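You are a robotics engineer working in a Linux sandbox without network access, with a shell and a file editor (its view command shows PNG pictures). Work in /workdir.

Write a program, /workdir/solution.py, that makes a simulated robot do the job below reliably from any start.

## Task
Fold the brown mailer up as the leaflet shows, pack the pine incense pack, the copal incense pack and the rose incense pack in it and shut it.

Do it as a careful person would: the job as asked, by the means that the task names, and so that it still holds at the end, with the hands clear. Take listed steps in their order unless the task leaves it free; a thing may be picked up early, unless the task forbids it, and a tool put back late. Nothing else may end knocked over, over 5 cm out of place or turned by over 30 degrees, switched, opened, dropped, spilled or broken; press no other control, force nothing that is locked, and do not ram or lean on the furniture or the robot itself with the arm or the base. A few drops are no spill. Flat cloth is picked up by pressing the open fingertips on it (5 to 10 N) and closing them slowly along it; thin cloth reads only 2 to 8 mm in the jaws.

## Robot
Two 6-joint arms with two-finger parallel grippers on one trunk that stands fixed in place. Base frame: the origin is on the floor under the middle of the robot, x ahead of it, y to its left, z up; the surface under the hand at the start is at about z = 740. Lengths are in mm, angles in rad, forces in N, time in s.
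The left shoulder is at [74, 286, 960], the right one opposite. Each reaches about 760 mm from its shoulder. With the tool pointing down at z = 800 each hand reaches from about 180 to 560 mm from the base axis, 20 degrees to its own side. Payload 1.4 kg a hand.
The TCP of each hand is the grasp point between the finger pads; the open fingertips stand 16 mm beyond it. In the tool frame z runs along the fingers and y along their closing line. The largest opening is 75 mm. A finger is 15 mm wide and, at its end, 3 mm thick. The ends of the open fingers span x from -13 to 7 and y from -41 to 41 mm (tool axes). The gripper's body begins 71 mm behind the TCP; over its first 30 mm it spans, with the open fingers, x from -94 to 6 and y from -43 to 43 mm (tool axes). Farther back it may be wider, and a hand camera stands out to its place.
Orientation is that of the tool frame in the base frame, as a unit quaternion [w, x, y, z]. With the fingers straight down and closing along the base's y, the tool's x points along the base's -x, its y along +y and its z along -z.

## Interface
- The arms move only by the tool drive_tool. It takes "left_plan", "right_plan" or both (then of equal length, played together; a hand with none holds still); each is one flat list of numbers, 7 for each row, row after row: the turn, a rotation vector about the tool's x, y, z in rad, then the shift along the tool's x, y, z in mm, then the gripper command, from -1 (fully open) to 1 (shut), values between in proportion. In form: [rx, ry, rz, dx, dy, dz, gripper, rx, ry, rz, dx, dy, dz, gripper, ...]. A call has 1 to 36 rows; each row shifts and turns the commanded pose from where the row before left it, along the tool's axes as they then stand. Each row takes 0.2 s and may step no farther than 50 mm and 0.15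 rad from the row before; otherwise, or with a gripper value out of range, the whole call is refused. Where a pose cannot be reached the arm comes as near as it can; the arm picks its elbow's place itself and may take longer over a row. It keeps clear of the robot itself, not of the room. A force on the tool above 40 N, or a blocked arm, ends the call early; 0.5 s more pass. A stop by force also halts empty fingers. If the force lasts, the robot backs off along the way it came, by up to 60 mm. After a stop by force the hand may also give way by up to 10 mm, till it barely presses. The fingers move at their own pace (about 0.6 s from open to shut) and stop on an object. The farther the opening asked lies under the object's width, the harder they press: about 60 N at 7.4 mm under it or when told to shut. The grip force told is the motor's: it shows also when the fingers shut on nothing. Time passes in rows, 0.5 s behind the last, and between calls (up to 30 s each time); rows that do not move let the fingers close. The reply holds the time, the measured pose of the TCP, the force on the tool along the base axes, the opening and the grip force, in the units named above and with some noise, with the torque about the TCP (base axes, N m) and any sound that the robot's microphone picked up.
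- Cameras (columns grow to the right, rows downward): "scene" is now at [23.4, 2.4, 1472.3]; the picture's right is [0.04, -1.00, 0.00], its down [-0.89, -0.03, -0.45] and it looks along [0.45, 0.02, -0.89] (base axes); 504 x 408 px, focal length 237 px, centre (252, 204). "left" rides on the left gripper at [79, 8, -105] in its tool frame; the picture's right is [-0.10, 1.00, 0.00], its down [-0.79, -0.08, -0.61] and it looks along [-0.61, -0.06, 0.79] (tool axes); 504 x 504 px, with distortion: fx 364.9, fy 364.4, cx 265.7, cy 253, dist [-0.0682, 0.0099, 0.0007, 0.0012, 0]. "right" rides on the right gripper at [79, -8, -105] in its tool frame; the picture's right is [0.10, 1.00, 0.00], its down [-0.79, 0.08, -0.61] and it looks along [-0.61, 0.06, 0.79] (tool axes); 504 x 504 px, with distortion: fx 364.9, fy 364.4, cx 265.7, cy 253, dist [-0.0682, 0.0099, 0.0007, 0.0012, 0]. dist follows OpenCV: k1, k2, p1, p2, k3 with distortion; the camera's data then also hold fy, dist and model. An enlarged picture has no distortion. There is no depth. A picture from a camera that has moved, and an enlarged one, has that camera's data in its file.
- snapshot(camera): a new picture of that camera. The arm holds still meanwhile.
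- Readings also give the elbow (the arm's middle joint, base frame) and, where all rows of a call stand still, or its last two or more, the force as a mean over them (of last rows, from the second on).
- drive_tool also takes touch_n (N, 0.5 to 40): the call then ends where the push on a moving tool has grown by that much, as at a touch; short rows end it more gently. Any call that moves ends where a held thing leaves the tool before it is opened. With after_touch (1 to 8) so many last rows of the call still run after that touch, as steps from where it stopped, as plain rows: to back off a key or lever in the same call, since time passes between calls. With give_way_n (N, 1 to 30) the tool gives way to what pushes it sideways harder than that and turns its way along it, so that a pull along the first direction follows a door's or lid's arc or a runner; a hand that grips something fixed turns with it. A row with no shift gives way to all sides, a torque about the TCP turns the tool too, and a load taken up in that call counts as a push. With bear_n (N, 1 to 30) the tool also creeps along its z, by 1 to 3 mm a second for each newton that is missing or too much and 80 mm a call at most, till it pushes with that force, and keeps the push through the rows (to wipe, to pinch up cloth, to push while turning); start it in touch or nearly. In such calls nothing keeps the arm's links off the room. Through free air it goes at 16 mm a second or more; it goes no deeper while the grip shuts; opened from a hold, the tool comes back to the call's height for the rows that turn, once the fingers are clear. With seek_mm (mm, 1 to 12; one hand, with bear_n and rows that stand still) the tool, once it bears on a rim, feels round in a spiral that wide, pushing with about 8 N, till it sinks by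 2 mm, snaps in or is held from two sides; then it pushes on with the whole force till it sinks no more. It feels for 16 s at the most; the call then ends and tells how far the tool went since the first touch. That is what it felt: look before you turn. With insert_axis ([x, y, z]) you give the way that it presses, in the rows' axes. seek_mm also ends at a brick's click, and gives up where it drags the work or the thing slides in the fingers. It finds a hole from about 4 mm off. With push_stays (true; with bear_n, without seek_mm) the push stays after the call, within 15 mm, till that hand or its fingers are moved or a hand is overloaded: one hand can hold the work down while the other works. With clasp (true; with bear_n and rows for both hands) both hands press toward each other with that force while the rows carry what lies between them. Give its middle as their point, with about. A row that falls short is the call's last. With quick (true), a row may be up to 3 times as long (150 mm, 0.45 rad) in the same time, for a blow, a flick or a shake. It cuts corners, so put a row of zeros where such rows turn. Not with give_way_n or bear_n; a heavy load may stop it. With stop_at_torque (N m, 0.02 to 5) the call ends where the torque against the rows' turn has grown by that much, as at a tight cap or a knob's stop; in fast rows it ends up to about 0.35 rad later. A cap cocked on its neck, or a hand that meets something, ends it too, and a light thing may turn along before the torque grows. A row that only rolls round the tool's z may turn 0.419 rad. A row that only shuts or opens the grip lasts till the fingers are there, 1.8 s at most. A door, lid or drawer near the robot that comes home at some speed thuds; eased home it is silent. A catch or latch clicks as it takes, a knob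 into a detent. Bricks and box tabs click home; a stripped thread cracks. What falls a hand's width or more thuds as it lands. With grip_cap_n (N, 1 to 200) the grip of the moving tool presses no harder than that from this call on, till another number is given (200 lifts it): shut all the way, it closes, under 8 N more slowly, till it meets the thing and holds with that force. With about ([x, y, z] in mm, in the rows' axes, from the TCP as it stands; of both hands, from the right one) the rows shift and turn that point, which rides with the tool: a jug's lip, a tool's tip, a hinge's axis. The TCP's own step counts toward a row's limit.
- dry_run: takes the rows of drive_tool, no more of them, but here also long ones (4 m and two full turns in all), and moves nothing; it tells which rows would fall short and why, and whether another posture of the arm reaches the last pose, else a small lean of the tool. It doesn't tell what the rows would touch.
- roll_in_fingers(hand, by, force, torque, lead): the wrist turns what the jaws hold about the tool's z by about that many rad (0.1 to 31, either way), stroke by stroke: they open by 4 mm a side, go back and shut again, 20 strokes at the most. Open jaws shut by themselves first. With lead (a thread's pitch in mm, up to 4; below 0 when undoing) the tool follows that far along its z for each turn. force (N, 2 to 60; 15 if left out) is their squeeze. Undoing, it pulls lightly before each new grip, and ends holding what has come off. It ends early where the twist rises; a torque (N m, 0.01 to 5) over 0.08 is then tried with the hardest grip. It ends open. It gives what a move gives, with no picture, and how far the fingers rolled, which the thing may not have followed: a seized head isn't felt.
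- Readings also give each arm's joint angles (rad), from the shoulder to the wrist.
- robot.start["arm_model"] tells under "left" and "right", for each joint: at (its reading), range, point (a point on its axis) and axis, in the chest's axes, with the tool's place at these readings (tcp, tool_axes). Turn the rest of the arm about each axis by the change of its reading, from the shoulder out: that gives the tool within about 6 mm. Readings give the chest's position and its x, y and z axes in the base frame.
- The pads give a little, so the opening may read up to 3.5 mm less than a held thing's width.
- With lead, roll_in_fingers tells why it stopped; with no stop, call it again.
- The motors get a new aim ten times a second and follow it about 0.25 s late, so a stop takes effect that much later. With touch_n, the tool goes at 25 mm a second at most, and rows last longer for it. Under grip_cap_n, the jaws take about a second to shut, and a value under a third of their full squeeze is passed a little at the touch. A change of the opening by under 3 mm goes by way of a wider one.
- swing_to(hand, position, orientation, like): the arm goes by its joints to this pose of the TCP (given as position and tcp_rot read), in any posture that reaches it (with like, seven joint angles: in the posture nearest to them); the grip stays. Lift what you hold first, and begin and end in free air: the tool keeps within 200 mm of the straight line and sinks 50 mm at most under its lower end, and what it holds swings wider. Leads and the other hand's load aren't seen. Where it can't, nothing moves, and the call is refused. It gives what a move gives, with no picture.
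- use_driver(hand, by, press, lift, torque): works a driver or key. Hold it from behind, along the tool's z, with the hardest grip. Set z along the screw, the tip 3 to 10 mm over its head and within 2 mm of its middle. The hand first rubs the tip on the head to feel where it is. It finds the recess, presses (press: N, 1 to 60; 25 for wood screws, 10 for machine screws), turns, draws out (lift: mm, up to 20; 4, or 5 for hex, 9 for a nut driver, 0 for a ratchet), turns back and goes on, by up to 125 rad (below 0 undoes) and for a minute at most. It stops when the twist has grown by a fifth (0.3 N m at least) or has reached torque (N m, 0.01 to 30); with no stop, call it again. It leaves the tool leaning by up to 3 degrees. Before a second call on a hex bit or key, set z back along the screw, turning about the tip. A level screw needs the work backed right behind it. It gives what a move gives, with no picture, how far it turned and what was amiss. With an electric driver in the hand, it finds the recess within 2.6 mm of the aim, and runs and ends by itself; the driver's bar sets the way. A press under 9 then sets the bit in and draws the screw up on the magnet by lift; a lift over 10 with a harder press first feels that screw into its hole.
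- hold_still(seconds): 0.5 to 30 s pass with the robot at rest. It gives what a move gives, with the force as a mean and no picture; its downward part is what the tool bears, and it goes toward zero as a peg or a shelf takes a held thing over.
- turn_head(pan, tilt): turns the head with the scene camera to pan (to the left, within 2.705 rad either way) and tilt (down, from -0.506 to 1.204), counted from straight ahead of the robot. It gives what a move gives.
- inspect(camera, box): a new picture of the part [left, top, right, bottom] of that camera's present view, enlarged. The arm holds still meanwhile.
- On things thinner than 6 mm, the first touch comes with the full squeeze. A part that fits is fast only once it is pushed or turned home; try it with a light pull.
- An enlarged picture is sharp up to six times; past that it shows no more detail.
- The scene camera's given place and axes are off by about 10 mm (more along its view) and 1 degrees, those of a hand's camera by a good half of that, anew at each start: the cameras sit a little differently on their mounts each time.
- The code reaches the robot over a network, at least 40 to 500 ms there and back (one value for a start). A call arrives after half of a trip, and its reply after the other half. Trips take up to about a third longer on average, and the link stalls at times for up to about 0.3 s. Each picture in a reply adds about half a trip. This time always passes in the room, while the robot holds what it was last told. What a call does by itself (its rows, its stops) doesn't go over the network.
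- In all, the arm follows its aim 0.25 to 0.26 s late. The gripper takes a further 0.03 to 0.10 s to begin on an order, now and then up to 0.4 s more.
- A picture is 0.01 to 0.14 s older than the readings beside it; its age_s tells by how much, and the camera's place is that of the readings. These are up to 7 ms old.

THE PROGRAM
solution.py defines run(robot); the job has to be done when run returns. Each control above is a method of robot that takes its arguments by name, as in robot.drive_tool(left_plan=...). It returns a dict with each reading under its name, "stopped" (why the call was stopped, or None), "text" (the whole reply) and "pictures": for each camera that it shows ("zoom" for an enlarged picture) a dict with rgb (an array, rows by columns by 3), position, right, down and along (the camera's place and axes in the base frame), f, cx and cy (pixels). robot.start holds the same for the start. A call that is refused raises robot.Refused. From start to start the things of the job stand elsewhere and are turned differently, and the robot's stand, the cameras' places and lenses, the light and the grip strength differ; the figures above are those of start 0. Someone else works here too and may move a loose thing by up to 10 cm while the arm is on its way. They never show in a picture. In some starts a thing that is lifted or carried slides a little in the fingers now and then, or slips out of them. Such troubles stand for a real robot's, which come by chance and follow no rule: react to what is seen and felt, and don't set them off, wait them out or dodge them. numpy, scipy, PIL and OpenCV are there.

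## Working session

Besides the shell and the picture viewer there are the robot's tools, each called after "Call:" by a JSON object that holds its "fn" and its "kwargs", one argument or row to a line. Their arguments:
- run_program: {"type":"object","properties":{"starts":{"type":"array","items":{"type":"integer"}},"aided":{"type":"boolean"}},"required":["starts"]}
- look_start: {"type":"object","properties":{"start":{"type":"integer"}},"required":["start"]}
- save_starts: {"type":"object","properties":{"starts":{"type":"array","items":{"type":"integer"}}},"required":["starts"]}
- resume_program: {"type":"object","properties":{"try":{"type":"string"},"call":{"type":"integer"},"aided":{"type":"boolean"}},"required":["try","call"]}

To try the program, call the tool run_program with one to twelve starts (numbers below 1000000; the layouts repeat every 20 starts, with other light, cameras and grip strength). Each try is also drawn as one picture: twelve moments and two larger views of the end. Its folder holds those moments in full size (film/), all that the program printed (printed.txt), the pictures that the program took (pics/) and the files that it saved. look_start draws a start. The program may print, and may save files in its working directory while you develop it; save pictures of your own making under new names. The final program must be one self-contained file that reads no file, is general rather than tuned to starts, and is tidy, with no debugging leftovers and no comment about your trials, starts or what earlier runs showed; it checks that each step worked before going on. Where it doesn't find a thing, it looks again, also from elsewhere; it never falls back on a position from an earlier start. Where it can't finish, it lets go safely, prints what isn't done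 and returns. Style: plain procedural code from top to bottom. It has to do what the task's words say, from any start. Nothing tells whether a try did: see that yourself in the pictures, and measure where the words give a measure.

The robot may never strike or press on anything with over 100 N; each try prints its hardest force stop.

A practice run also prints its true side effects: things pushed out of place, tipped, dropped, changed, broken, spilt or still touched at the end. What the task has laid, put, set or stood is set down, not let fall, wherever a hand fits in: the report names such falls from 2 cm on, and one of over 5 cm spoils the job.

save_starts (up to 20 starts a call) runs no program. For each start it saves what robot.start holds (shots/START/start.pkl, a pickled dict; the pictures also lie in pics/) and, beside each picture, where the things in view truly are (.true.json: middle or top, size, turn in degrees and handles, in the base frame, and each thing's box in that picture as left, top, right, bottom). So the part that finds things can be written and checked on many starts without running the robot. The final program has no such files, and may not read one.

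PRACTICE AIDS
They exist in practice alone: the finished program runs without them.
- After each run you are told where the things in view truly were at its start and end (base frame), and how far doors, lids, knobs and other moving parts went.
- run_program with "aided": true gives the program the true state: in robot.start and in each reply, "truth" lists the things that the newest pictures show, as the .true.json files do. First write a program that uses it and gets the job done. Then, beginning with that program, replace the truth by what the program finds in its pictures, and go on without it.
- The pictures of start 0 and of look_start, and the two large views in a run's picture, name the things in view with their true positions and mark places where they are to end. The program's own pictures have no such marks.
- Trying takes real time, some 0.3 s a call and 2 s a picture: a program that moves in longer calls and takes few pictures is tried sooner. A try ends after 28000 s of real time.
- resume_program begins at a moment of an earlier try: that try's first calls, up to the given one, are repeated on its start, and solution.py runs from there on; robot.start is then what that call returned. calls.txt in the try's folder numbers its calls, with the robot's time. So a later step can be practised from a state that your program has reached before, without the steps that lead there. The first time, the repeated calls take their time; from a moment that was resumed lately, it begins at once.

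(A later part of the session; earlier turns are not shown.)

```bash
cd /workdir && cat src/f_fold.py
```

```text
# ---------------------------------------------------------------- folding: shared means
# Places and directions are written for the left side and mirrored for the right.

CREASE_STIFFNESS = 0.064
PINCH_PRESS = 24.0
HOLD_PRESS = 24.0
ASLANT = 329.0, 49.0
STRAIGHT = 376.0
TURNED = vec(385, 5, 110)
PACKING = vec(384, 0, -4)


def mirrored(side, point):
    return vec(*point) * (1, SIDE[side], 1)


def mirrored_axes(side, R):
    return frame(mirrored(side, R[:, 2]), mirrored(side, R[:, 0]))


def leaning(side, lean, towards, camera):
    """Tool axes of a hand that leans from upright towards a compass direction (0: the lid, 90: its own side),
    with the camera towards another."""
    return frame(-mirrored(side, (sin(lean) * cos(towards), sin(lean) * sin(towards), cos(lean))),
                 mirrored(side, (cos(camera), sin(camera), 0)))


def box_goal(rig, tip, R, gap=0.0, force=NO_FORCE):
    spin = rz(rig["box"][2])
    return in_room(rig["box"], tip), spin @ R, gap, spin @ force


def tip_in_box(rig, hand):
    return in_box(rig["box"], tip_pose(rig, hand)[0])


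def set_after(angle):
    """The angle to which a crease springs back from a fold."""
    return float(np.clip(min(0.66 * angle - 12, 0.5 * angle - 2), 0, 71))


def crease_moment(name, rest, angle):
    """What it takes (N mm) to hold a crease that rests at one angle at another."""
    _, crease, outward, outline = PANELS[name]
    ends = [p @ vec(outward[1], outward[0]) for p in np.array(outline) if abs((p - crease) @ outward) < 0.1]
    return CREASE_STIFFNESS * np.ptp(ends) * max(angle - max(rest, set_after(angle)), 0)


def above(goal, height):
    """The same pose without force, drawn back along the fingers until it is this high over the table."""
    tip, R, gap, _ = goal
    return tip - R[:, 2] * (TABLE + height - tip[2]) / -R[2, 2], R, gap, NO_FORCE


def lifted(goal, height):
    return vec(*goal[0][:2], TABLE + height), goal[1], goal[2], NO_FORCE


def behind_lid(rig, hand):
    """While the blank lies aslant, its raised lid stands between the left hand's side and the floor."""
    return hand == "left" and 20 < rig["box"][2] < 80 and rig["folds"]["back"] > 25


def hold_down(rig, hand, point, R, press=HOLD_PRESS, hover=14, level=CARD):
    """Pin the mailer to the table with shut fingertips."""
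    goal = box_goal(rig, (*point, level + 3), R)
    travel(rig, **{hand: lifted(goal, 190 if behind_lid(rig, hand) else max(min(110, rig["goal"][hand][0][2] - TABLE), level + 45))})
    drive(rig, **{hand: [lifted(goal, level - CARD + hover)]})
    settle(rig, hand)
    rig["hold"] = hand, goal, press
    drive(rig, 70, **{hand: [goal, holding(rig, NO_FORCE)]})


def holding(rig, push):
    """The holding hand's goal while the other hand pushes the mailer with this force."""
    _, (tip, R, gap, _), press = rig["hold"]
    return tip, R, gap, vec(-0.7 * push[0], -0.7 * push[1], -press)


def drive_held(rig, speed, hand, path, **options):
    return drive(rig, speed, **options, **{hand: path, rig["hold"][0]: [holding(rig, goal[3]) for goal in path]})


def let_go(rig, height=110):
    hand, goal, _ = rig.pop("hold")
    free = goal[0], goal[1], 0.0, NO_FORCE
    drive(rig, 150, **{hand: [goal, free, moved(rig, hand, free, (0, 0, 14)), lifted(free, 190 if behind_lid(rig, hand) else height)]})


def stand_aside(rig, *hands):
    """The hands go out of the head camera's way, turning only once they are past the lid."""
    near = {hand: 170 - SIDE[hand] * in_box(rig["box"], rig["goal"][hand][0])[1] for hand in hands or SIDE}
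    if max(near.values()) > 40 and rig["folds"]["back"] > 70 and abs(rig["box"][2]) < 30:
        drive(rig, 220, **{hand: [moved(rig, hand, rig["goal"][hand], (0, max(way, 0), 0))] for hand, way in near.items()})
    travel(rig, **{hand: (vec(330, rig["box"][1] / 2 + 340 * SIDE[hand], 900 + 40 * behind_lid(rig, hand)), rx(-20 * SIDE[hand]) @ DOWN, rig["goal"][hand][2], NO_FORCE)
                   for hand in near})


def slide(rig, target):
    """Two fingertips on the table, set in notches of the blank's outline, take it along to a place (x, y, turn).

    The hands lean away from their shoulders as far as they reach, because then the tips neither dig in nor jump."""
    start = rig["box"]
    forwards = in_box(start, in_room(target, (0, -158, 0)))[0] > 0
    notches = {"left": vec(123, 134, 0), "right": vec(-55 if forwards else 55, -162, 0)}
    if in_room(start, notches["right"])[0] < 215:
        notches["right"], target = vec(123, -134, 0), (start + target) / 2

    def place(share):
        return start + (target - start) * (share ** (1.5 if target[0] > start[0] else 0.7), share, share)

    def tip_goal(hand, tilt, share, height=0, press=0, pull=0):
        tip = in_room(place(share), notches[hand] + (0, 0, height))
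        ahead = in_room(place(share), notches[hand]) - in_room(place(max(share - 0.1, 0)), notches[hand])
        R = turn(np.cross((0, 0, 1), tip - shoulder(hand)), tilt) @ rz(place(share)[2] / 2) @ leaning(hand, 9, 90, 90)
        return tip, R, 0.0, pull * ahead / max(np.linalg.norm(ahead), 0.7) - (0, 0, press)

    tilts = {hand: [next((tilt for tilt in range(24, -40, -3) if reachable(hand, tip_goal(hand, tilt, share), 0.28)), 24)
                    for share in (0, 0.5, 1)] for hand in SIDE}

    def both(*stages):
        return {hand: [tip_goal(hand, np.interp(stage[0], (0, 0.5, 1), tilt), *stage) for stage in stages] for hand, tilt in tilts.items()}

    travel(rig, **{hand: path[0] for hand, path in both((0, 80)).items()})
    drive(rig, 160, **both((0, 12)))
    settle(rig, *SIDE)
    drive(rig, 24, **both((0, 0, 2.5)))
    DEBUG("   table", [tip_in_box(rig, hand) for hand in SIDE], notches["right"])
    drive(rig, 60, **both(*[(share, 0, 2.8, 2.4) for share in np.linspace(0.05, 1, 8)]))
    for _ in range(3):
        lags = {hand: (rig["goal"][hand][0] - tip_pose(rig, hand)[0]) * (1, 1, 0) for hand in SIDE}
        DEBUG("   slide", start, target, tilts, [tip_pose(rig, hand)[0] - rig["goal"][hand][0] for hand in SIDE], live(rig))
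        if max(np.linalg.norm(lag) for lag in lags.values()) < 6:
            break
        drive(rig, 60, **{hand: [(*rig["goal"][hand][:3], rig["goal"][hand][3] + np.clip(0.11 * lag, -2, 2))] for hand, lag in lags.items()})
    rig["box"] = np.array(target, float)
    stood = {hand: (*tip_pose(rig, hand), 0.0, NO_FORCE) for hand in SIDE}
    drive(rig, 110, **{hand: [goal, moved(rig, hand, goal, (0, 6, 12)), moved(rig, hand, goal, (0, 14, 80))] for hand, goal in stood.items()})


def pinch_up(rig, side, name, edge, outward, camera, lean, roll, squeeze):
    """Raise a flat flap: one fingertip pins its crease, the other pinches its edge, and the hand rolls; tells if the pinch held."""
    out, span, wide, lead = vec(*outward, 0), 69.0, 73.0, 0.5
    upright = frame(-vec(*vec(*camera) * sin(lean), cos(lean)), (*camera, 0))
    away = rz(rig["box"][2]) @ mirrored(side, out)

    def rolled(angle, gap, press, rise=0, inwards=0):
        spin = turn(np.cross(out, (0, 0, 1)), angle + lead)
        inner = vec(*edge, CARD + rise) - out * (wide - 3.5 if angle < 0 else span - 1)
        return box_goal(rig, mirrored(side, inner + spin @ out * (gap or span - 3) / 2),
                        mirrored_axes(side, spin @ upright), gap, mirrored(side, -inwards * out - (0, 0, press)))

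    over = rolled(-2.5, wide, 0)
    travel(rig, **{side: above(over, 60)})
    drive(rig, **{side: [above(over, 9)]})
    settle(rig, side)
    wanted = 0.0
    for retry in range(5):
        over = rolled(-2.5, wide, 0)
        drive(rig, 70, **{side: [over, above(over, 11)] * (retry > 0) + [over, rolled(-2.5, wide, PINCH_PRESS)]})
        # The inner fingertip has to bear its share, or it slides when the jaws shut; the wrist's torque tells.
        for _ in range(4):
            drive(rig, 70, pause=1, **{side: [rolled(-2.5, wide, PINCH_PRESS, 0, 4)]})
            tip, R = tip_pose(rig, side)
            slope = np.degrees(R[2, 1] * np.sign(R[:, 1] @ away))
            outer_load = np.cross(away, (0, 0, 1)) @ rig["read"][side + "_ft_torque"]
            DEBUG("   load %.2f lead %.1f slope %.1f miss %.1f" % (outer_load, lead, slope, (tip - over[0]) @ away))
            if -0.55 < outer_load < 0.4:
                break
            lead += np.clip(1.5 * (outer_load + 0.1) + max(-2 - slope, 0), -2, 3)
        # The jaws slope by the card's thickness if the outer fingertip stands on the table.
        miss, on_card = (tip - over[0]) @ away, slope > -1
        if abs(miss - wanted) < 3 and not on_card:
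            break
        if on_card:
            wanted = max(wanted, miss + 3.5)
        rig["trim"][side] = rig["trim"][side] - 0.8 * (miss - wanted) * away
    while roll > 34 and not reachable(side, rolled(roll, 0.0, 0), clear=0):
        roll -= 2
    angles = np.linspace(6, roll, 7)
    grip(rig, side, 0.0, squeeze)
    for speed, part in ((12, (-0.1, 2)), (55, angles[:3]), (55, angles[3:]), (0, ())):
        gap = rig["read"][side + "_opening"]
        DEBUG("   pinch gap", gap, live(rig))
        if gap < span - 11:
            tip, R = tip_pose(rig, side)
            drive(rig, 140, cap=200, **{side: [above((tip, R, min(gap + 8, wide), NO_FORCE), tip[2] - TABLE + 12), above(over, 100)]})
            return False
        if speed:
            drive(rig, speed, **{side: [rolled(a, 0.0, PINCH_PRESS - 4 * (a > 3), 0, 3 * (a < 3)) for a in part]})
    rest = rig["folds"][name] = set_after(roll)
    drive(rig, 140, **{side: [rolled((roll + rest) / 2, 0.0, PINCH_PRESS - 2), rolled(rest, 0.0, 10)]})
    grip(rig, side, 75.0)
    last = rolled(rest, 75.0, 0, 2)
    drive(rig, 140, cap=200, **{side: [last, above(last, 100)]})
    return True


def push_goal(rig, folds, name, spot, R, moment, lever, riding=(0, 0), clear=0.0):
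    """Where shut fingertips push a panel at a flat spot, and with what force.

    While the panel lies flatter than riding[1] degrees its edge, at spot, rides on the fingers riding[0] behind their tips."""
    outward, normal = panel_directions(folds, name)
    back, face = panel_directions(dict(folds, **{name: max(folds[name], riding[1])}), name)
    stand_off = CARD / 2 + clear + 6.3 * abs(face @ R[:, 0]) + 2.7 * abs(face @ R[:, 1])
    tip = on_panel(folds, name, (*spot, CARD / 2)) - riding[0] * back - stand_off * face
    return box_goal(rig, tip, R, 0.0, 0.7 * moment / lever * normal)


def push_fold(rig, hand, name, goal_at, target, corrections=3):
    """Push a panel round to the target angle and ease it back; goal_at gives the hand's goal for an angle and a moment."""
    rest = rig["folds"][name]
    path = [goal_at(a, crease_moment(name, rest, a)) for a in np.linspace(rest, target, int((target - rest) / 12) + 2)]
    drive_held(rig, 90, hand, path)
    goal, normal = path[-1], unit(path[-1][0] - goal_at(target - 2, crease_moment(name, rest, target))[0])
    for _ in range(corrections):
        short = (goal[0] - tip_pose(rig, hand)[0]) @ normal
        DEBUG("   push", name, "short %.1f" % short, "miss", in_box(rig["box"], goal[0]) - tip_in_box(rig, hand), rig["read"][hand + "_force"], goal[3])
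        if short < 3:
            break
        goal = (*goal[:3], goal[3] + normal * min(0.3 * short, 3))
        drive_held(rig, 90, hand, [goal])
    PEEK(rig, hand)
    rest = max(rest, set_after(target))
    angles = np.linspace(target, rest - 7, int((target - rest) / 15) + 2)[1:]
    drive_held(rig, 160, hand, [goal_at(a, 0.6 * crease_moment(name, rest, a)) for a in angles])
    rig["folds"][name] = rest


def moved(rig, side, goal, step):
    """A goal without force, shifted by a step in the mailer's axes."""
    return goal[0] + rz(rig["box"][2]) @ mirrored(side, step), goal[1], goal[2], NO_FORCE


# ---------------------------------------------------------------- folding the tray

def lift_strip(rig, side):
    return pinch_up(rig, side, side + " inner", (-26, 260), (0, 1), (-1, 0), 14, 48, 10)


def lift_front(rig):
    hand = "left" if rig["box"][1] > -32 else "right"
    return pinch_up(rig, hand, "front", (-118.5, -60 * SIDE[hand]), (-1, 0), (0, 1), 12, 40, 14)


def lid_corner_goal(rig, side, angle, moment):
    """Shut fingertips under the lid as it carries the back wall along: at its far corner, where there is most room,
    then nearer to the wall, so that the lid itself bends less."""
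    u, v = np.interp(angle, (50, 92), (211, 145)), np.interp(angle, (30, 85), (84, -50))
    folds = dict(rig["folds"], back=angle, lid=moment * (u - 118.7) / (u - 47.5) / 18)
    return push_goal(rig, folds, "lid", (u, v * SIDE[side]), leaning(side, np.interp(angle, (6, 28), (58, 75)), 50, 130),
                     moment, u - 50, clear=np.interp(angle, (25, 80), (7, 2)))


def reach_under_lid(rig, side, angle):
    start = lid_corner_goal(rig, side, angle, 0)
    outside = moved(rig, side, start, (30, 42, 4))
    travel(rig, **{side: lifted(outside, max(110, outside[0][2] - TABLE))})
    drive(rig, 160, **{side: [moved(rig, side, outside, (0, 0, 10))]})
    settle(rig, side)
    drive(rig, 80, **{side: [outside, start]})


def push_lid_up(rig, side, target):
    for _ in range(2):
        push_fold(rig, side, "back", lambda angle, moment: lid_corner_goal(rig, side, angle, moment), target, 0)
    drive(rig, 200, **{side: [moved(rig, side, rig["goal"][side], (40, 75, 0))]})


def lift_back(rig):
    """Pressing the raised front wall flat tips the blank, so that the other hand gets under the lid and pushes it up."""
    angle = max(rig["folds"]["back"], 7.0)
    if angle < 12:
        hold_down(rig, "right", (-90, -30), leaning("right", 24, 110, 120), 8, 28)
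        reach_under_lid(rig, "left", angle); PEEK(rig, 0)
        let_go(rig, 40)
    hold_down(rig, "right", (-9, -88), leaning("right", 43, 140, 130), 19, 24)
    if angle >= 12:
        reach_under_lid(rig, "left", angle)
    rig["folds"]["back"] = angle
    push_lid_up(rig, "left", 114)
    let_go(rig)


def push_front(rig, side, target):
    """One push on the front wall from outside, as deep under its edge as the fingers get."""
    depth = min(71 * sin(rig["folds"]["front"]) - 3, 26)

    def goal_at(angle, moment):
        return push_goal(rig, dict(rig["folds"], front=angle), "front", (-118.5, -74), ry(-13) @ rz(-90) @ DOWN, moment / 2,
                         71 - depth * (angle > 64), (depth, 64))

    outside = moved(rig, side, goal_at(rig["folds"]["front"], 0), (-8 - 0.45 * depth, 0, 0))
    travel(rig, **{side: lifted(outside, 100)})
    drive(rig, 140, **{side: [moved(rig, side, outside, (0, 0, 14))]})
    settle(rig, side)
    drive(rig, 80, **{side: [outside]})
    push_fold(rig, side, "front", goal_at, target)
    outside = moved(rig, side, rig["goal"][side], (-10, 0, 0))
    drive(rig, 200, **{side: [outside, lifted(outside, 100)]})


def push_ear(rig, side, wall, target):
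    """Turn an ear in, from under its edge."""
    name, end = "%s %s ear" % (side, wall), {"front": -1, "back": 1}[wall]
    R = leaning(side, 46, 109, 160) if wall == "back" else leaning(side, 38, 82, 186)

    def goal_at(angle, moment):
        return push_goal(rig, dict(rig["folds"], **{name: angle}), name, (end * 89, 153 * SIDE[side]), R, moment,
                         43 - 16 * (angle > 50), (16, 50))

    start = goal_at(rig["folds"][name], 0)
    outside = moved(rig, side, start, (0, 26, 0))
    travel(rig, **{side: lifted(outside, 110)})
    drive(rig, 160, **{side: [outside]})
    settle(rig, side)
    drive(rig, 90, **{side: [start]})
    push_fold(rig, side, name, goal_at, target)
    outside = moved(rig, side, rig["goal"][side], (0, 22, 5))
    drive(rig, 200, **{side: [outside, above(outside, 110)]})


# The roll of a side wall: the folds of outer wall, top and inner wall; how far from its crease one fingertip touches
# the inner wall; the hand's lean and opening; the force that it exerts (inwards, upwards).
ROLL = np.array([
    (0, 0, 8, 51, 36, 0, 0, 0), (12, 4, 22, 48, 40, 0, 0.3, 0.6), (30, 8, 36, 48, 47, 20, 0.8, 0.7),
    (46, 9, 40, 52, 53, 75, 1.2, 0.3), (62, 10, 45, 55, 55, 75, 1.5, -0.5), (74, 14, 56, 56, 48, 75, 1.2, -1.5),
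    (80, 20, 72, 56, 33, 68, 1.3, -2.8), (83, 26, 86, 55, 26, 59, 1.3, -3.2), (85, 32, 100, 53, 15, 46, 1, -3),
    (88, 42, 113, 50, 3, 28, 0, -1), (90, 70, 107, 48, 0, 12, 0, 0)])
# Seating the rolled wall with the palm: the jaws' opening, the push and the hand's tilt.
SEATING = ((8.8, 20, 14), (8.8, 26, 14), (8.8, 31, 14), (13, 31, 14), (8.8, 31, 17), (13, 33, 12), (7.5, 33, 14), (13, 34, 17), (8.8, 34, 11))


def roll_goal(rig, side, outer, top, inner, reach, lean, gap, inwards, upwards):
    folds = dict(rig["folds"], **{side + " outer": outer, side + " top": top, side + " inner": inner})
    R = rx(-lean * SIDE[side]) @ DOWN
    touch = on_panel(folds, side + " inner", (-31, (191.1 + reach) * SIDE[side], -2.5 * (outer + top + inner < 140)))
    return box_goal(rig, touch + R[:, 1] * SIDE[side] * gap / 2, R, gap, mirrored(side, (0, -inwards, upwards))), folds


def roll_side(rig, side):
    """Raise the outer wall and roll the inner one over the ears until its tab clicks into the floor."""
    path = [roll_goal(rig, side, *row)[0] for row in ROLL]
    outside = moved(rig, side, lifted(path[0], 7), (0, 28, 0))
    travel(rig, **{side: lifted(outside, 70)})
    drive(rig, 140, **{side: [lifted(outside, 14)]})
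    settle(rig, side)
    drive(rig, 70, **{side: [outside, path[0]]})
    drive_held(rig, 70, side, path[1:])
    DEBUG("   roll miss", in_box(rig["box"], path[-1][0]) - tip_in_box(rig, side), live(rig))

    def seated(height, gap, press, tilt=14):
        return box_goal(rig, mirrored(side, (-32, 110, height)), ry(tilt) @ DOWN, gap, vec(0, 0, -press))

    clicks = rig["clicks"]
    drive_held(rig, 70, side, [seated(26, 8.8, 0), seated(7, 8.8, 10)])
    for gap, press, tilt in SEATING:
        drive_held(rig, 60, side, [seated(7, gap, press, tilt)], pause=1)
        DEBUG("   press", press, tip_in_box(rig, side), rig["read"][side + "_force"], live(rig))
        if rig["clicks"] > clicks and press > 20 and gap < 9:
            break
    rig["folds"].update({"%s %s" % (side, name): 90.0 for name in ("outer", "top", "inner", "front ear", "back ear")})
    drive_held(rig, 120, side, [seated(12, 8.8, 0), seated(16, 26, 0), seated(40, 26, 0, 0), seated(110, 26, 0, -10)])
    return rig["clicks"] > clicks


def front_grip(rig, inner=-47.5, gap=0.0, force=NO_FORCE):
    """Upright jaws astride the front wall, the inner fingertip on the floor, the camera towards the wall's nearer end."""
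    return box_goal(rig, (inner - gap / 2, rig["along"], CARD + 2), frame((0, 0, -1), (0, rig["along"], 0)), gap, vec(*force))


def keep_front(rig, hand):
    """The hand has the front wall in its jaws: it tells where the mailer is and holds it from now on."""
    drive(rig, 100, pause=1, **{hand: [front_grip(rig, force=(0, 0, -14))]})
    tip, R = tip_pose(rig, hand)
    spin = np.degrees(rotvec(R @ rig["goal"][hand][1].T)[2])
    rig["box"] = vec(*(tip + rz(spin) @ (in_room(rig["box"], (0, 0, 0)) - rig["goal"][hand][0]))[:2], rig["box"][2] + spin)
    DEBUG("   box", rig["box"], rig["read"][hand + "_opening"], live(rig))
    rig["hold"] = hand, front_grip(rig), 20


def square_front(rig):
    """Shut the right jaws on the leaning front wall, so that its ears snap under the side walls' tops."""
    rig["along"] = -20
    over = front_grip(rig, -36, 72.0)
    travel(rig, right=lifted(over, 100))
    settle(rig, "right")
    drive(rig, 110, right=[over, front_grip(rig, -36, 72.0, (0, 0, -8))])
    drive(rig, 35, cap=200, right=[front_grip(rig, -42, 40.0, (-1, 0, -12)), front_grip(rig, -45, 22.0, (-2, 0, -18))])
    for twist, press in ((5, 25), (8, 29), (11, 32), (13, 32)):
        drive(rig, 45, pause=2, right=[front_grip(rig, force=(-twist, 0, -press))])
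        tilt = np.degrees(np.arcsin((tip_pose(rig, "right")[1][:, 2] @ rz(rig["box"][2]))[0]))
        DEBUG("   square", twist, "tilt %.1f" % tilt, tip_in_box(rig, "right"), rig["read"]["right_opening"], live(rig))
        if tilt < 3 and 1 < rig["read"]["right_opening"] < 5:
            break
    else:
        raise Stopped("the front wall didn't snap upright")
    rig["folds"]["front"] = 90.0
    keep_front(rig, "right")


def prop_lid(rig):
    """Push the lid up as far as the back wall goes easily; its ears keep it there, and the tray no longer tips backwards."""
    rest = rig["folds"]["back"]
    reach_under_lid(rig, "left", rest - 5)
    drive_held(rig, 90, "left", [lid_corner_goal(rig, "left", angle, crease_moment("back", rest, angle)) for angle in np.linspace(rest, 78, 5)])
    PEEK(rig, 0)
    drive(rig, 200, left=[moved(rig, "left", rig["goal"]["left"], (45, 10, 0)), moved(rig, "left", rig["goal"]["left"], (90, 75, 0))])
    PEEK(rig, 0)
    rig["folds"]["back"] = 72.0


def open_on_front(rig):
    return front_grip(rig, -33.5, min(28.0 + 90 * cos(rig["folds"]["front"]), 75.0))


def take_front(rig, hand, along=20):
    rig["along"] = along
    over = open_on_front(rig)
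    travel(rig, **{hand: lifted(over, 100)})
    settle(rig, hand)
    drive(rig, 130, **{hand: [lifted(over, 12)]})
    drive(rig, 45, **{hand: [lifted(over, 5), lifted(front_grip(rig, -42, 10.0), 5)]})
    if not 1 < grip(rig, hand, 0.0) < 9:
        raise Stopped("the front wall isn't in the jaws")
    keep_front(rig, hand)


def leave_front(rig):
    """The outer finger gives way, so that the wall's spring doesn't shift the mailer."""
    hand, goal, _ = rig.pop("hold")
    over = open_on_front(rig)
    drive(rig, 80, pause=1, **{hand: [goal, lifted(front_grip(rig, -46, over[2]), 7)]})
    drive(rig, 130, **{hand: [lifted(over, 30), lifted(over, 110)]})


def carry(rig, *places):
    """Carry the mailer by its front wall through some places (x, y, turn)."""
    hand, places = rig["hold"][0], (rig["box"], *places)
    way = [lifted(front_grip(dict(rig, box=a + (b - a) * share)), CARD + 9) for a, b in zip(places, places[1:]) for share in np.linspace(0, 1, 7)]
    drive(rig, 110, **{hand: way})
    settle(rig, hand)
    rig["box"] = np.array(places[-1], float)
    keep_front(rig, hand)


def over_lid(rig, u, gap):
    """The left hand above the upright lid of the mailer that is turned to the left."""
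    return in_room(rig["box"], (u, 10, 252)), ry(-24) @ DOWN, gap, NO_FORCE


def square_back(rig):
    """With the lid to the left, push the back wall upright until its ears snap under the side walls' tops."""
    def pusher(u, force=0):
        return box_goal(rig, (u, -5, 63), leaning("left", 82, 0, 90), 0.0, vec(-force, 0, 0))

    start = 62 + 63 / np.tan(np.radians(rig["folds"]["back"] - 6))
    behind = max(start + 70, 80 + 228 * cos(rig["folds"]["back"] - 6))
    travel(rig, left=lifted(pusher(behind), 130))
    drive(rig, 160, left=[lifted(pusher(behind - 20), 70), pusher(start + 10)])
    settle(rig, "left")
    drive(rig, 70, left=[pusher(start), pusher(68, 4)], right=[front_grip(rig, force=(0, 0, -28))])
    for force in (13, 18, 22, 26, 30):
        drive(rig, 70, pause=1, left=[pusher(54, force)], right=[front_grip(rig, force=(0.2 * force, 0, -28))])
        width = (tip_in_box(rig, "left") - tip_in_box(rig, "right"))[0]
        DEBUG("   square", force, "width %.1f" % width, tip_in_box(rig, "left"), tip_in_box(rig, "right"), live(rig))
        if width < 96:
            break
    rig["folds"].update(back=90.0 if width < 96 else 76.0, front=83.0)
    drive(rig, 160, left=[pusher(56), pusher(90), lifted(pusher(130), 130)], right=[front_grip(rig, force=(0, 0, -14))])
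```

```bash
cd /workdir && cat src/c_arm.py src/e_track.py
```

```text
# ---------------------------------------------------------------- where the arms truly are
# An arm's calibration: joint offsets [0:6], sag of joints 2 to 5 [6:10], turn [10:13] and shift [13:16]
# of its foot, turn [16:19] and shift [19:22] of its camera on the mount.

CALIBRATION_SPREAD = np.r_[[0.05] * 6, 0.003, 0.004, 0.015, 0.015, 0.01, 0.01, 0.03, 20, 20, 5, [0.012] * 3, [6] * 3]
FINGER_CORNER = vec(6.0, 1.5, 15.5)


def camera_mount(hand):
    s = SIDE[hand]
    along = unit((-0.609, -0.0595 * s, 0.791))
    right = unit(np.cross((0, 0, -1), along) * (1, 1, 0))
    return vec(79, 8 * s, -105), np.c_[right, np.cross(along, right), along]


def joint_errors(hand, cal, q):
    return cal[:6] + np.r_[0, cal[6:10] * weight_torques(hand, q)[1:5], 0]


def true_pose(hand, cal, p, R):
    """The TCP's true pose for a pose as the motors read it."""
    q = joints_for(hand, p, R)
    p, R = tool_at(hand, q + joint_errors(hand, cal, q))
    foot = rot(cal[10:13])
    return foot @ (p - shoulder(hand)) + shoulder(hand) + cal[13:16], foot @ R


def motor_pose(hand, cal, p, R):
    """The pose to command so that the TCP truly is at p, R."""
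    foot = rot(cal[10:13])
    q = joints_for(hand, foot.T @ (p - shoulder(hand) - cal[13:16]) + shoulder(hand), foot.T @ R)
    return tool_at(hand, q - joint_errors(hand, cal, q - joint_errors(hand, cal, q)))


def true_mount(hand, cal):
    place, axes = camera_mount(hand)
    return place + cal[19:22], rot(cal[16:19]) @ axes


def true_view(hand, cal, view):
    """A hand camera's view with the camera where it truly is."""
    place, axes = camera_mount(hand)
    R = view["R"] @ axes.T
    R = rot(rotvec(R))
    p, R = true_pose(hand, cal, view["p"] - R @ place, R)
    place, axes = true_mount(hand, cal)
    return dict(view, p=p + R @ place, R=R @ axes)


def fingertip_pixels(views):
    """The two open fingertips, from pictures that show them before changing backgrounds."""
    bright = np.percentile([v["rgb"][..., 0] for v in views], 85, axis=0).astype(np.float32)
    ground = np.percentile(bright[120:260, 150:380], 70)
    level = (ground + np.median(bright[bright < 0.55 * ground])) / 2
    tips = []
    for left, right in ((90, 265), (275, 470)):
        dark = cv2.resize(bright[:, left:right], None, fx=4, fy=4, interpolation=cv2.INTER_CUBIC) < level
        _, labels = cv2.connectedComponents(dark.astype(np.uint8))
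        rows, columns = np.nonzero(labels == np.bincount(labels[1000:][dark[1000:]]).argmax())
        top = rows.min()
        tips.append(((columns[(rows >= top + 6) & (rows <= top + 12)].mean() + 0.5) / 4 + left - 0.5, top / 4 - 0.5))
    return np.array(tips)


def sighting(view, box, edges, x):
    """A camera pose measured on the blank, with the weights that its accuracy deserves."""
    seen = shifted(view, x)
    steps = np.diag([1e-4] * 3 + [0.03] * 3)
    base = edge_misses(seen, box, edges)
    slope = np.array([(edge_misses(shifted(seen, s), box, edges) - base) / s.max() for s in steps]).T
    spread = np.linalg.inv(slope.T @ slope / 0.6 ** 2) + np.diag([0.002] * 3 + [0.6] * 3) ** 2
    return seen["p"], seen["R"], np.linalg.cholesky(np.linalg.inv(spread)).T


def fit_arm(hand, cal, sightings, tips=None):
    """Calibration that explains the sightings [(view as read, place, axes, weights)] and the fingertips."""
    corners = np.array([FINGER_CORNER * (1, s, 1) + (0, 37.5 * s, 0) for s in (-1, 1)])

    def misses(cal):
        out = [cal / CALIBRATION_SPREAD]
        for view, p, R, weights in sightings:
            model = true_view(hand, cal, view)
            out.append(weights @ np.r_[rotvec(model["R"] @ R.T), model["p"] - p])
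        if tips is not None:
            p, R = true_mount(hand, cal)
            out.append((project(dict(sightings[0][0], p=p, R=R), corners) - tips).ravel() / 0.4)
        return np.concatenate(out)

    fit = least_squares(misses, cal, x_scale=CALIBRATION_SPREAD, loss="soft_l1", f_scale=2.5, max_nfev=15)
    return fit.x, fit.fun[22:]


# ---------------------------------------------------------------- moving
# A goal for a hand is (fingertip point, tool axes, opening, force that the tips exert), truly, in the room.

ROW_TIME = 0.2
JOINT_STIFFNESS = vec(80, 80, 80, 13, 13, 13)
NO_FORCE = np.zeros(3)


class Failed(Exception):
    """A step that could not be done."""


class Stopped(Failed):
    """A move that the robot has cut short."""


def new_rig(robot):
    rig = {"robot": robot, "read": robot.start, "head": view_of(robot.start["pictures"]["scene"]),
           "scene": np.zeros(6), "cal": {h: np.zeros(22) for h in SIDE}, "goal": {}, "aim": {}, "trim": {},
           "box": vec(300, 0, 0), "folds": dict(FLAT), "clicks": 0, "packs": []}
    for hand in SIDE:
        restart_from_here(rig, hand, 75.0)
    return rig


def read_pose(rig, hand):
    w, x, y, z = rig["read"][hand + "_tcp_rot"]
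    return np.array(rig["read"][hand + "_position"], float), Rotation.from_quat((x, y, z, w)).as_matrix()


def tip_pose(rig, hand):
    """Where the fingertips are now."""
    p, R = true_pose(hand, rig["cal"][hand], *read_pose(rig, hand))
    return p + R @ TIP, R


def restart_from_here(rig, hand, gap):
    rig["aim"][hand], rig["trim"][hand] = read_pose(rig, hand), np.zeros(3)
    rig["goal"][hand] = (*tip_pose(rig, hand), gap, NO_FORCE)


def command_for(rig, hand, goal):
    """The pose to command for a goal: the soft joints are led ahead by what the force bends them."""
    tip, R, _, force = goal
    p, R = motor_pose(hand, rig["cal"][hand], tip - R @ TIP, R)
    if not force.any():
        return p, R
    q = joints_for(hand, p, R)
    torque = [np.cross(p + R @ TIP - t - L @ point, force) @ L @ axis / 1000
              for (L, t), point, axis in zip(links_at(hand, q), JOINT_POINT, JOINT_AXIS)]
    return tool_at(hand, q + torque / JOINT_STIFFNESS)


def between(a, b, share):
    return (a[0] + (b[0] - a[0]) * share, a[1] @ rot(rotvec(a[1].T @ b[1]) * share),
            a[2] + (b[2] - a[2]) * share, a[3] + (b[3] - a[3]) * share)


def rows_needed(a, b, speed):
    way = np.linalg.norm(b[0] - a[0]) + 3 * np.linalg.norm(b[3] - a[3])
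    return max(1, int(np.ceil(max(way / min(speed * ROW_TIME, 42),
                                  np.linalg.norm(rotvec(a[1].T @ b[1])) / min(speed / 700, 0.135),
                                  abs(b[2] - a[2]) / min(speed * ROW_TIME * 2, 25)) - 1e-6)))


def within_reach(hand, p, R):
    """A pose that the joints allow: the fingertips stay where they are asked, the hand leans if it must."""
    q, low, high = joints_for(hand, p, R), np.maximum(JOINT_LOW, (-9, -9, 0.3, -9, -9, -9)) + 0.02, JOINT_HIGH - 0.02
    if ((q >= low) & (q <= high)).all():
        return p, R

    def misses(q):
        at, axes = tool_at(hand, q)
        return np.r_[at + axes @ TIP - p - R @ TIP, 25 * rotvec(axes @ R.T)]

    return tool_at(hand, least_squares(misses, np.clip(q, low + 1e-3, high - 1e-3), bounds=(low, high), max_nfev=20).x)


def aim_for(rig, hand, goal):
    p, R = command_for(rig, hand, goal)
    return *within_reach(hand, p + rig["trim"][hand], R), goal[2], NO_FORCE


def reachable(hand, goal, margin=0.1, clear=16):
    return reach_margin(hand, goal[0] - goal[1] @ TIP, goal[1]) > margin and room_margin(*goal[:2]) > clear


def plan_for(rig, hand, steps):
    rows = []
    for goal, (p, R, gap, _) in steps:
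        p0, R0 = rig["aim"][hand]
        rows += [*rotvec(R0.T @ R), *R0.T @ (p - p0), np.clip(1 - gap / 37.5, -1, 1)]
        rig["aim"][hand], rig["goal"][hand] = (p, R), goal
    return [float(x) for x in rows]


def steps_for(rig, speed, paths):
    """Each hand's path cut into rows: the goal and the pose to command for it."""
    steps = {hand: [(rig["goal"][hand], (*rig["aim"][hand], rig["goal"][hand][2], NO_FORCE))] for hand in paths}
    for k in range(max(len(path) for path in paths.values())):
        legs = {hand: (steps[hand][-1][0], path[min(k, len(path) - 1)]) for hand, path in paths.items()}
        count = max(rows_needed(a, b, speed) for a, b in legs.values())
        for i in range(count):
            goals = {hand: between(a, b, (i + 1) / count) for hand, (a, b) in legs.items()}
            aims = {hand: (steps[hand][-1][1], aim_for(rig, hand, goal)) for hand, goal in goals.items()}
            parts = int(max(max(np.linalg.norm(b[0] - a[0]) / 49, np.linalg.norm(rotvec(a[1].T @ b[1])) / 0.148)
                            for a, b in aims.values())) + 1
            for hand, (a, b) in aims.items():
                steps[hand] += [(goals[hand], between(a, b, (j + 1) / parts)) for j in range(parts)]
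    return {hand: rows[1:] for hand, rows in steps.items()}


def drive(rig, speed=120.0, pause=0, cap=None, again=True, **paths):
    """Lead one or both hands through lists of goals, in step, at no more than speed (mm/s).

    After one stop by force, which a brisk touch can cause, or one row that falls a little short, the rest of the way is tried."""
    steps = {hand: rows + rows[-1:] * pause for hand, rows in steps_for(rig, speed, paths).items()}
    count = min(len(rows) for rows in steps.values())
    for first in range(0, count, 36):
        plans = {hand + "_plan": plan_for(rig, hand, rows[first:first + 36]) for hand, rows in steps.items()}
        rig["read"] = rig["robot"].drive_tool(**plans, **({"grip_cap_n": cap} if cap else {}))
        rig["clicks"] += "heard: click" in rig["read"]["text"]
        stop = rig["read"]["stopped"] or "".join(re.findall("out of reach.*", rig["read"]["text"]))
        if stop:
            row = re.search(r"row (\d+)", stop)
            done = min(first + int(row.group(1)) if row else count, count) - 1
            rest = {hand: [rig["goal"][hand]] for hand in SIDE}
            for hand, rows in steps.items():
                rig["goal"][hand], rig["aim"][hand] = rows[done][0], rows[done][1][:2]
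                rest[hand] = [goal for goal, _ in rows[done:]]
            if rig["read"]["stopped"]:
                for hand in paths if "left the tool" in stop else SIDE:
                    trim = rig["trim"][hand]
                    restart_from_here(rig, hand, rig["goal"][hand][2])
                    rig["trim"][hand] = trim
            if "left the tool" in stop:
                return drive(rig, speed, again=again, **{hand: rest[hand] for hand in paths})
            if again and "passed its limit" in stop:
                return drive(rig, speed / 2, pause, cap, False, **rest)
            short = re.search(r"short by ([\d.]+) mm and ([\d.]+) rad", stop)
            if again and short and float(short.group(1)) < 8 and float(short.group(2)) < 0.08:
                return drive(rig, speed, pause, cap, False, **{hand: rest[hand][1:] or rest[hand] for hand in paths})
            raise Stopped(stop)


def grip(rig, hand, gap, cap=200):
    """Move the fingers alone, pressing no harder than cap (N); gives the opening."""
    tip, R, _, force = rig["goal"][hand]
    rig["goal"][hand] = tip, R, gap, force
    drive(rig, cap=cap, pause=1, **{hand: [rig["goal"][hand]]})
    return rig["read"][hand + "_opening"]


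def travel(rig, speed=220.0, pause=0, **goals):
    """A long way through free air: the tips go straight, the wrists turn as their joints allow."""
    paths = {}
    for hand, goal in goals.items():
        a, b = (joints_for(hand, g[0] - g[1] @ TIP, g[1]) for g in (rig["goal"][hand], goal))
        steps = [between(rig["goal"][hand], goal, share) + (share,) for share in (1 / 3, 2 / 3)]
        paths[hand] = [(p, tool_at(hand, a + (b - a) * share)[1], gap, NO_FORCE) for p, _, gap, _, share in steps] + [goal]
        rig["trim"][hand] = np.zeros(3)
    drive(rig, speed, pause, **paths)


def settle(rig, *hands):
    """In free air: take up most of what the soft joints leave between goal and reading."""
    for hand in hands:
        rig["trim"][hand] = rig["trim"][hand] + 0.6 * np.clip(rig["goal"][hand][0] - tip_pose(rig, hand)[0], -12, 12)
    drive(rig, **{hand: [rig["goal"][hand]] for hand in hands})


def look(rig, hand):
    return true_view(hand, rig["cal"][hand], view_of(rig["robot"].snapshot(camera=hand)["pictures"][hand]))


def look_down(rig, centre, half_width):
    """An enlarged view from the head of the place around a point."""
    whole = shifted(rig["head"], rig["scene"])
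    x, y = project(whole, np.asarray(centre, float))
    w = half_width * whole["f"][0] / ((centre - whole["p"]) @ whole["R"][:, 2])
    w = min(w, 250)
    x, y = np.clip(x, w, 504 - w), np.clip(y, 0.81 * w, 408 - 0.81 * w)
    reply = rig["robot"].inspect(camera="scene", box=[int(x - w), int(y - 0.81 * w), int(x + w), int(y + 0.81 * w)])
    return shifted(view_of(reply["pictures"]["zoom"]), rig["scene"])


def park_pose(hand, wider=0):
    return vec(290 - wider, (430 + wider) * SIDE[hand], 960), rz(-30 * SIDE[hand]) @ DOWN, 75.0, NO_FORCE



# ---------------------------------------------------------------- following the mailer as it is folded

def rim_points(step=6.0):
    """For each panel, flat points along its outline (which runs clockwise) and their outward directions."""
    rims = {}
    for name, (_, _, _, outline) in PANELS.items():
        corners, points, outward = np.array(outline, float), [], []
        for a, b in zip(corners, np.roll(corners, -1, 0)):
            length = np.linalg.norm(b - a)
            tx, ty = (b - a) / length
            for s in np.arange(4, length - 3.9, step):
                points.append((*(a + vec(tx, ty) * s), CARD / 2))
                outward.append((-ty, tx, 0))
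        rims[name] = np.array(points), np.array(outward)
    return rims


RIMS = rim_points()


def shadow_of(view, box, folds):
    """The pixels that the mailer covers."""
    mask = np.zeros(view["light"].shape, np.uint8)
    for name, (R, t) in placings(folds).items():
        outline = np.array(PANELS[name][3])
        for z in (0, CARD):
            corners = project(view, in_room(box, np.c_[outline, np.full(len(outline), z)] @ R.T + t))
            cv2.fillPoly(mask, [np.round(16 * corners).astype(np.int32)], 1, shift=4)
    return mask


def skyline_edges(view, box, folds, reach):
    """Where the mailer's outline meets the table in a picture: for each panel its flat points, their pixels and normals."""
    mask, kinds, edges = (shadow_of(view, box, folds) | view["hidden"]).astype(np.float32), card_map(view), {}
    steps = np.arange(-reach - 5, reach + 5.1, 0.5)
    for name, (R, t) in placings(folds).items():
        flat, outward = RIMS[name]

        def pixels(points):
            return project(view, in_room(box, points @ R.T + t))

        at = pixels(flat)
        along = unit(pixels(flat + np.cross((0, 0, 1), outward)) - at + 1e-9)
        across = pixels(flat + outward) - at
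        across = unit(across - along * (across * along).sum(1, keepdims=True) + 1e-9)
        flat = flat + np.sign(((pixels(flat + (0, 0, 1)) - at) * across).sum(1))[:, None] * (0, 0, CARD / 2)
        at = pixels(flat)
        line = at[:, None] + across[:, None] * steps[None, :, None]
        red, kind = sample(view["red"], line), sample(kinds, line, 0)
        fits = np.where((kind[:, 3:-17] > 0.5) & (kind[:, 20:] < -0.5), np.nan_to_num(red[:, 8:-12] - red[:, 12:-8]), 0)
        found = (fits.max(1) > 0.08) & (sum(sample(mask, at + k * across, 1) for k in (3, 6, 9)) < 0.3)
        edges[name] = flat[found], (at + across * steps[10:-10][fits.argmax(1), None])[found], across[found]
    return edges


def skyline_misses(view, box, folds, edges):
    return np.concatenate([edge_misses(view, box, (edges[name][0] @ R.T + t, *edges[name][1:]))
                           for name, (R, t) in placings(folds).items()])


def arms_in(rig, view):
    """The pixels that the arms and their plate cover."""
    plate = project(view, np.array([(x, y, 852) for x, y in ((172, -450), (172, 450), (40, 450), (40, -450))], float))
    mask = cv2.fillPoly(np.zeros(view["light"].shape, np.uint8), [plate.astype(np.int32)], 1)
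    for hand in SIDE:
        tip, R = tip_pose(rig, hand)
        links = links_at(hand, joints_for(hand, tip - R @ TIP, R))
        joints = [t + L @ point for (L, t), point in zip(links, JOINT_POINT)][1:]
        parts = [(a, b, 52) for a, b in zip(joints, joints[1:] + [tip + R @ (-44, 0, -110)])]
        parts += [(tip + R @ (0, y, -8), tip + R @ (x, y, -90), 16) for x in (0, -40, -80) for y in np.linspace(-0.5, 0.5, 3) * rig["goal"][hand][2]]
        for a, b, radius in parts + [(tip + R @ (0, 0, -140), tip + R @ (85, 0, -129), 26)]:
            for point in np.linspace(a, b, 9):
                size = radius * view["f"][0] / max((point - view["p"]) @ view["R"][:, 2], 100)
                cv2.circle(mask, tuple(int(x) for x in project(view, point)), int(size), 1, -1)
    return mask > 0


def card_or_not(view):
    """+1 where a pixel is card, -1 where it is surely something else, 0 where it is too dark to tell or hidden."""
    return np.where(card_map(view) > 0, 1, np.where(view["light"] > 4.2, -1, card_map(view))) * ~view["hidden"]


def search_mailer(view, box, folds):
    """Rough place of the partly folded mailer when it isn't where it was thought to be."""
    kinds, tries = cv2.resize(card_or_not(view).astype(np.float32), None, fx=0.25, fy=0.25, interpolation=cv2.INTER_AREA), []
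    for spin in range(-48, 49, 6):
        shape = cv2.resize(shadow_of(view, box + (0, 0, spin), folds).astype(np.float32), kinds.shape[::-1], interpolation=cv2.INTER_AREA)
        _, best, _, corner = cv2.minMaxLoc(cv2.matchTemplate(np.pad(kinds, 32), shape, cv2.TM_CCORR))
        middle = project(view, in_room(box, (0, 0, 30))) + 4 * (np.array(corner) - 32)
        tries.append((best, (*on_plane(view, middle, TABLE + 30)[0, :2], box[2] + spin)))
    return vec(*max(tries)[1])


def fit_mailer(view, box, folds, unsure):
    """The mailer's place and the folds that best explain a picture, and the share of their outline that isn't card."""
    kinds = card_or_not(view)
    hollow = project(view, in_room(box, [(u, v, z) for u in (-40, 44) for v in (-104, 104) for z in (0, 56)]))
    hollow = cv2.fillConvexPoly(np.zeros(kinds.shape, np.uint8), cv2.convexHull(hollow.astype(np.int32)), 1) > 0
    kinds[hollow & (view["red"] > -0.29)] = 1
    names = list(unsure) + [name for name in folds if name not in unsure and name != "floor"]
    start = np.r_[box, [folds[name] for name in names]]
    spread = np.r_[100, 100, 100, [15] * len(unsure), [2] * (len(names) - len(unsure))]

    def state(x):
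        return x[:3], dict(folds, **dict(zip(names, x[3:])))

    def overlap(x):
        return kinds[shadow_of(view, *state(x)) > 0].sum() - 1.5 * abs(x - start).sum() - 3 * (((x - start) / spread) ** 2).sum()

    def search(x, order):
        for scale in (1, 0.5, 0.25):
            for k in order:
                tries = np.arange(-3, 4) * (8, 8, 3)[k] if k < 3 else np.arange(-3, 4) * 12 if scale < 1 else np.r_[0, np.arange(-6, 115, 12) - x[k]]
                x = max((x + np.eye(len(x))[k] * scale * move for move in tries), key=overlap)
        return x

    def refine(x):
        for reach in (16, 8, 3):
            edges, before = skyline_edges(view, *state(x), reach), np.where(spread > 2, x, start)
            x = least_squares(lambda x: np.r_[skyline_misses(view, *state(x[1:]), edges) + x[0], (x[1:] - before) / spread, 3 * x[0]],
                              np.r_[0, x], loss="soft_l1", f_scale=reach / 6, max_nfev=6).x[1:]
        return x

    hinges = list(range(3, 3 + len(unsure)))
    x = max(refine(search(start, hinges)), refine(search(start, [0, 1, 2] + hinges)), key=overlap)
    x = max(x, refine(search(x, hinges + [0, 1, 2])), key=overlap)
    inside = cv2.erode(shadow_of(view, *state(x)), np.ones((5, 5), np.uint8)) > 0
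    return *state(x), (kinds[inside] < 0).mean()


def locate(rig, *unsure):
    """Measure the place of the partly folded mailer anew, and the folds named."""
    for half_width in (310, 420):
        view = look_down(rig, in_room(rig["box"], (30, 0, 40)), half_width)
        view["hidden"] = arms_in(rig, view)
        start = rig["box"] if half_width == 310 else search_mailer(view, rig["box"], rig["folds"])
        box, folds, missed = fit_mailer(view, start, rig["folds"], unsure)
        DEBUG("   locate", box - rig["box"], {name: round(folds[name]) for name in (*unsure, "back", "lid")}, "missed %.3f" % missed); KEEP(rig, view, unsure)
        if missed < 0.025:
            break
    if missed > 0.045:
        raise Failed("the mailer isn't seen in the shape that it should have")
    rig["box"], rig["view"] = box, view
    rig["folds"].update({name: folds[name] for name in (*unsure, "back", "lid")})


def lid_in(view, box):
    """The folds of lid and front wall, by the shade past the lid's ridge and by the wall's corrugated rim.

    None if the rim is hidden, as it is unless the tuck flap is behind it."""
    def along_edge(name, x, angles):
        flat = np.array([(x, v, 0) for v in (*range(-85, -15), *range(15, 85))], float)
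        return np.array([sample(view["light"], project(view, in_room(box, on_panel(dict(FLAT, **{"back": 90, name: a}), name, flat))), 0)
                         for a in angles])

    rims = along_edge("front", -118.5, range(68, 94))
    rough = np.median(abs(rims[:, 2:] - rims[:, :-2]), 1)
    level = np.percentile(along_edge("lid", 210.6, range(48, 96)), 70, 1)
    if rough.max() > 6 * np.median(rough):
        return {"front": 67.0 + rough.argmax(), "lid": 49.0 + np.r_[level[:-3] - level[3:] > 0.14, True].argmax()}
```

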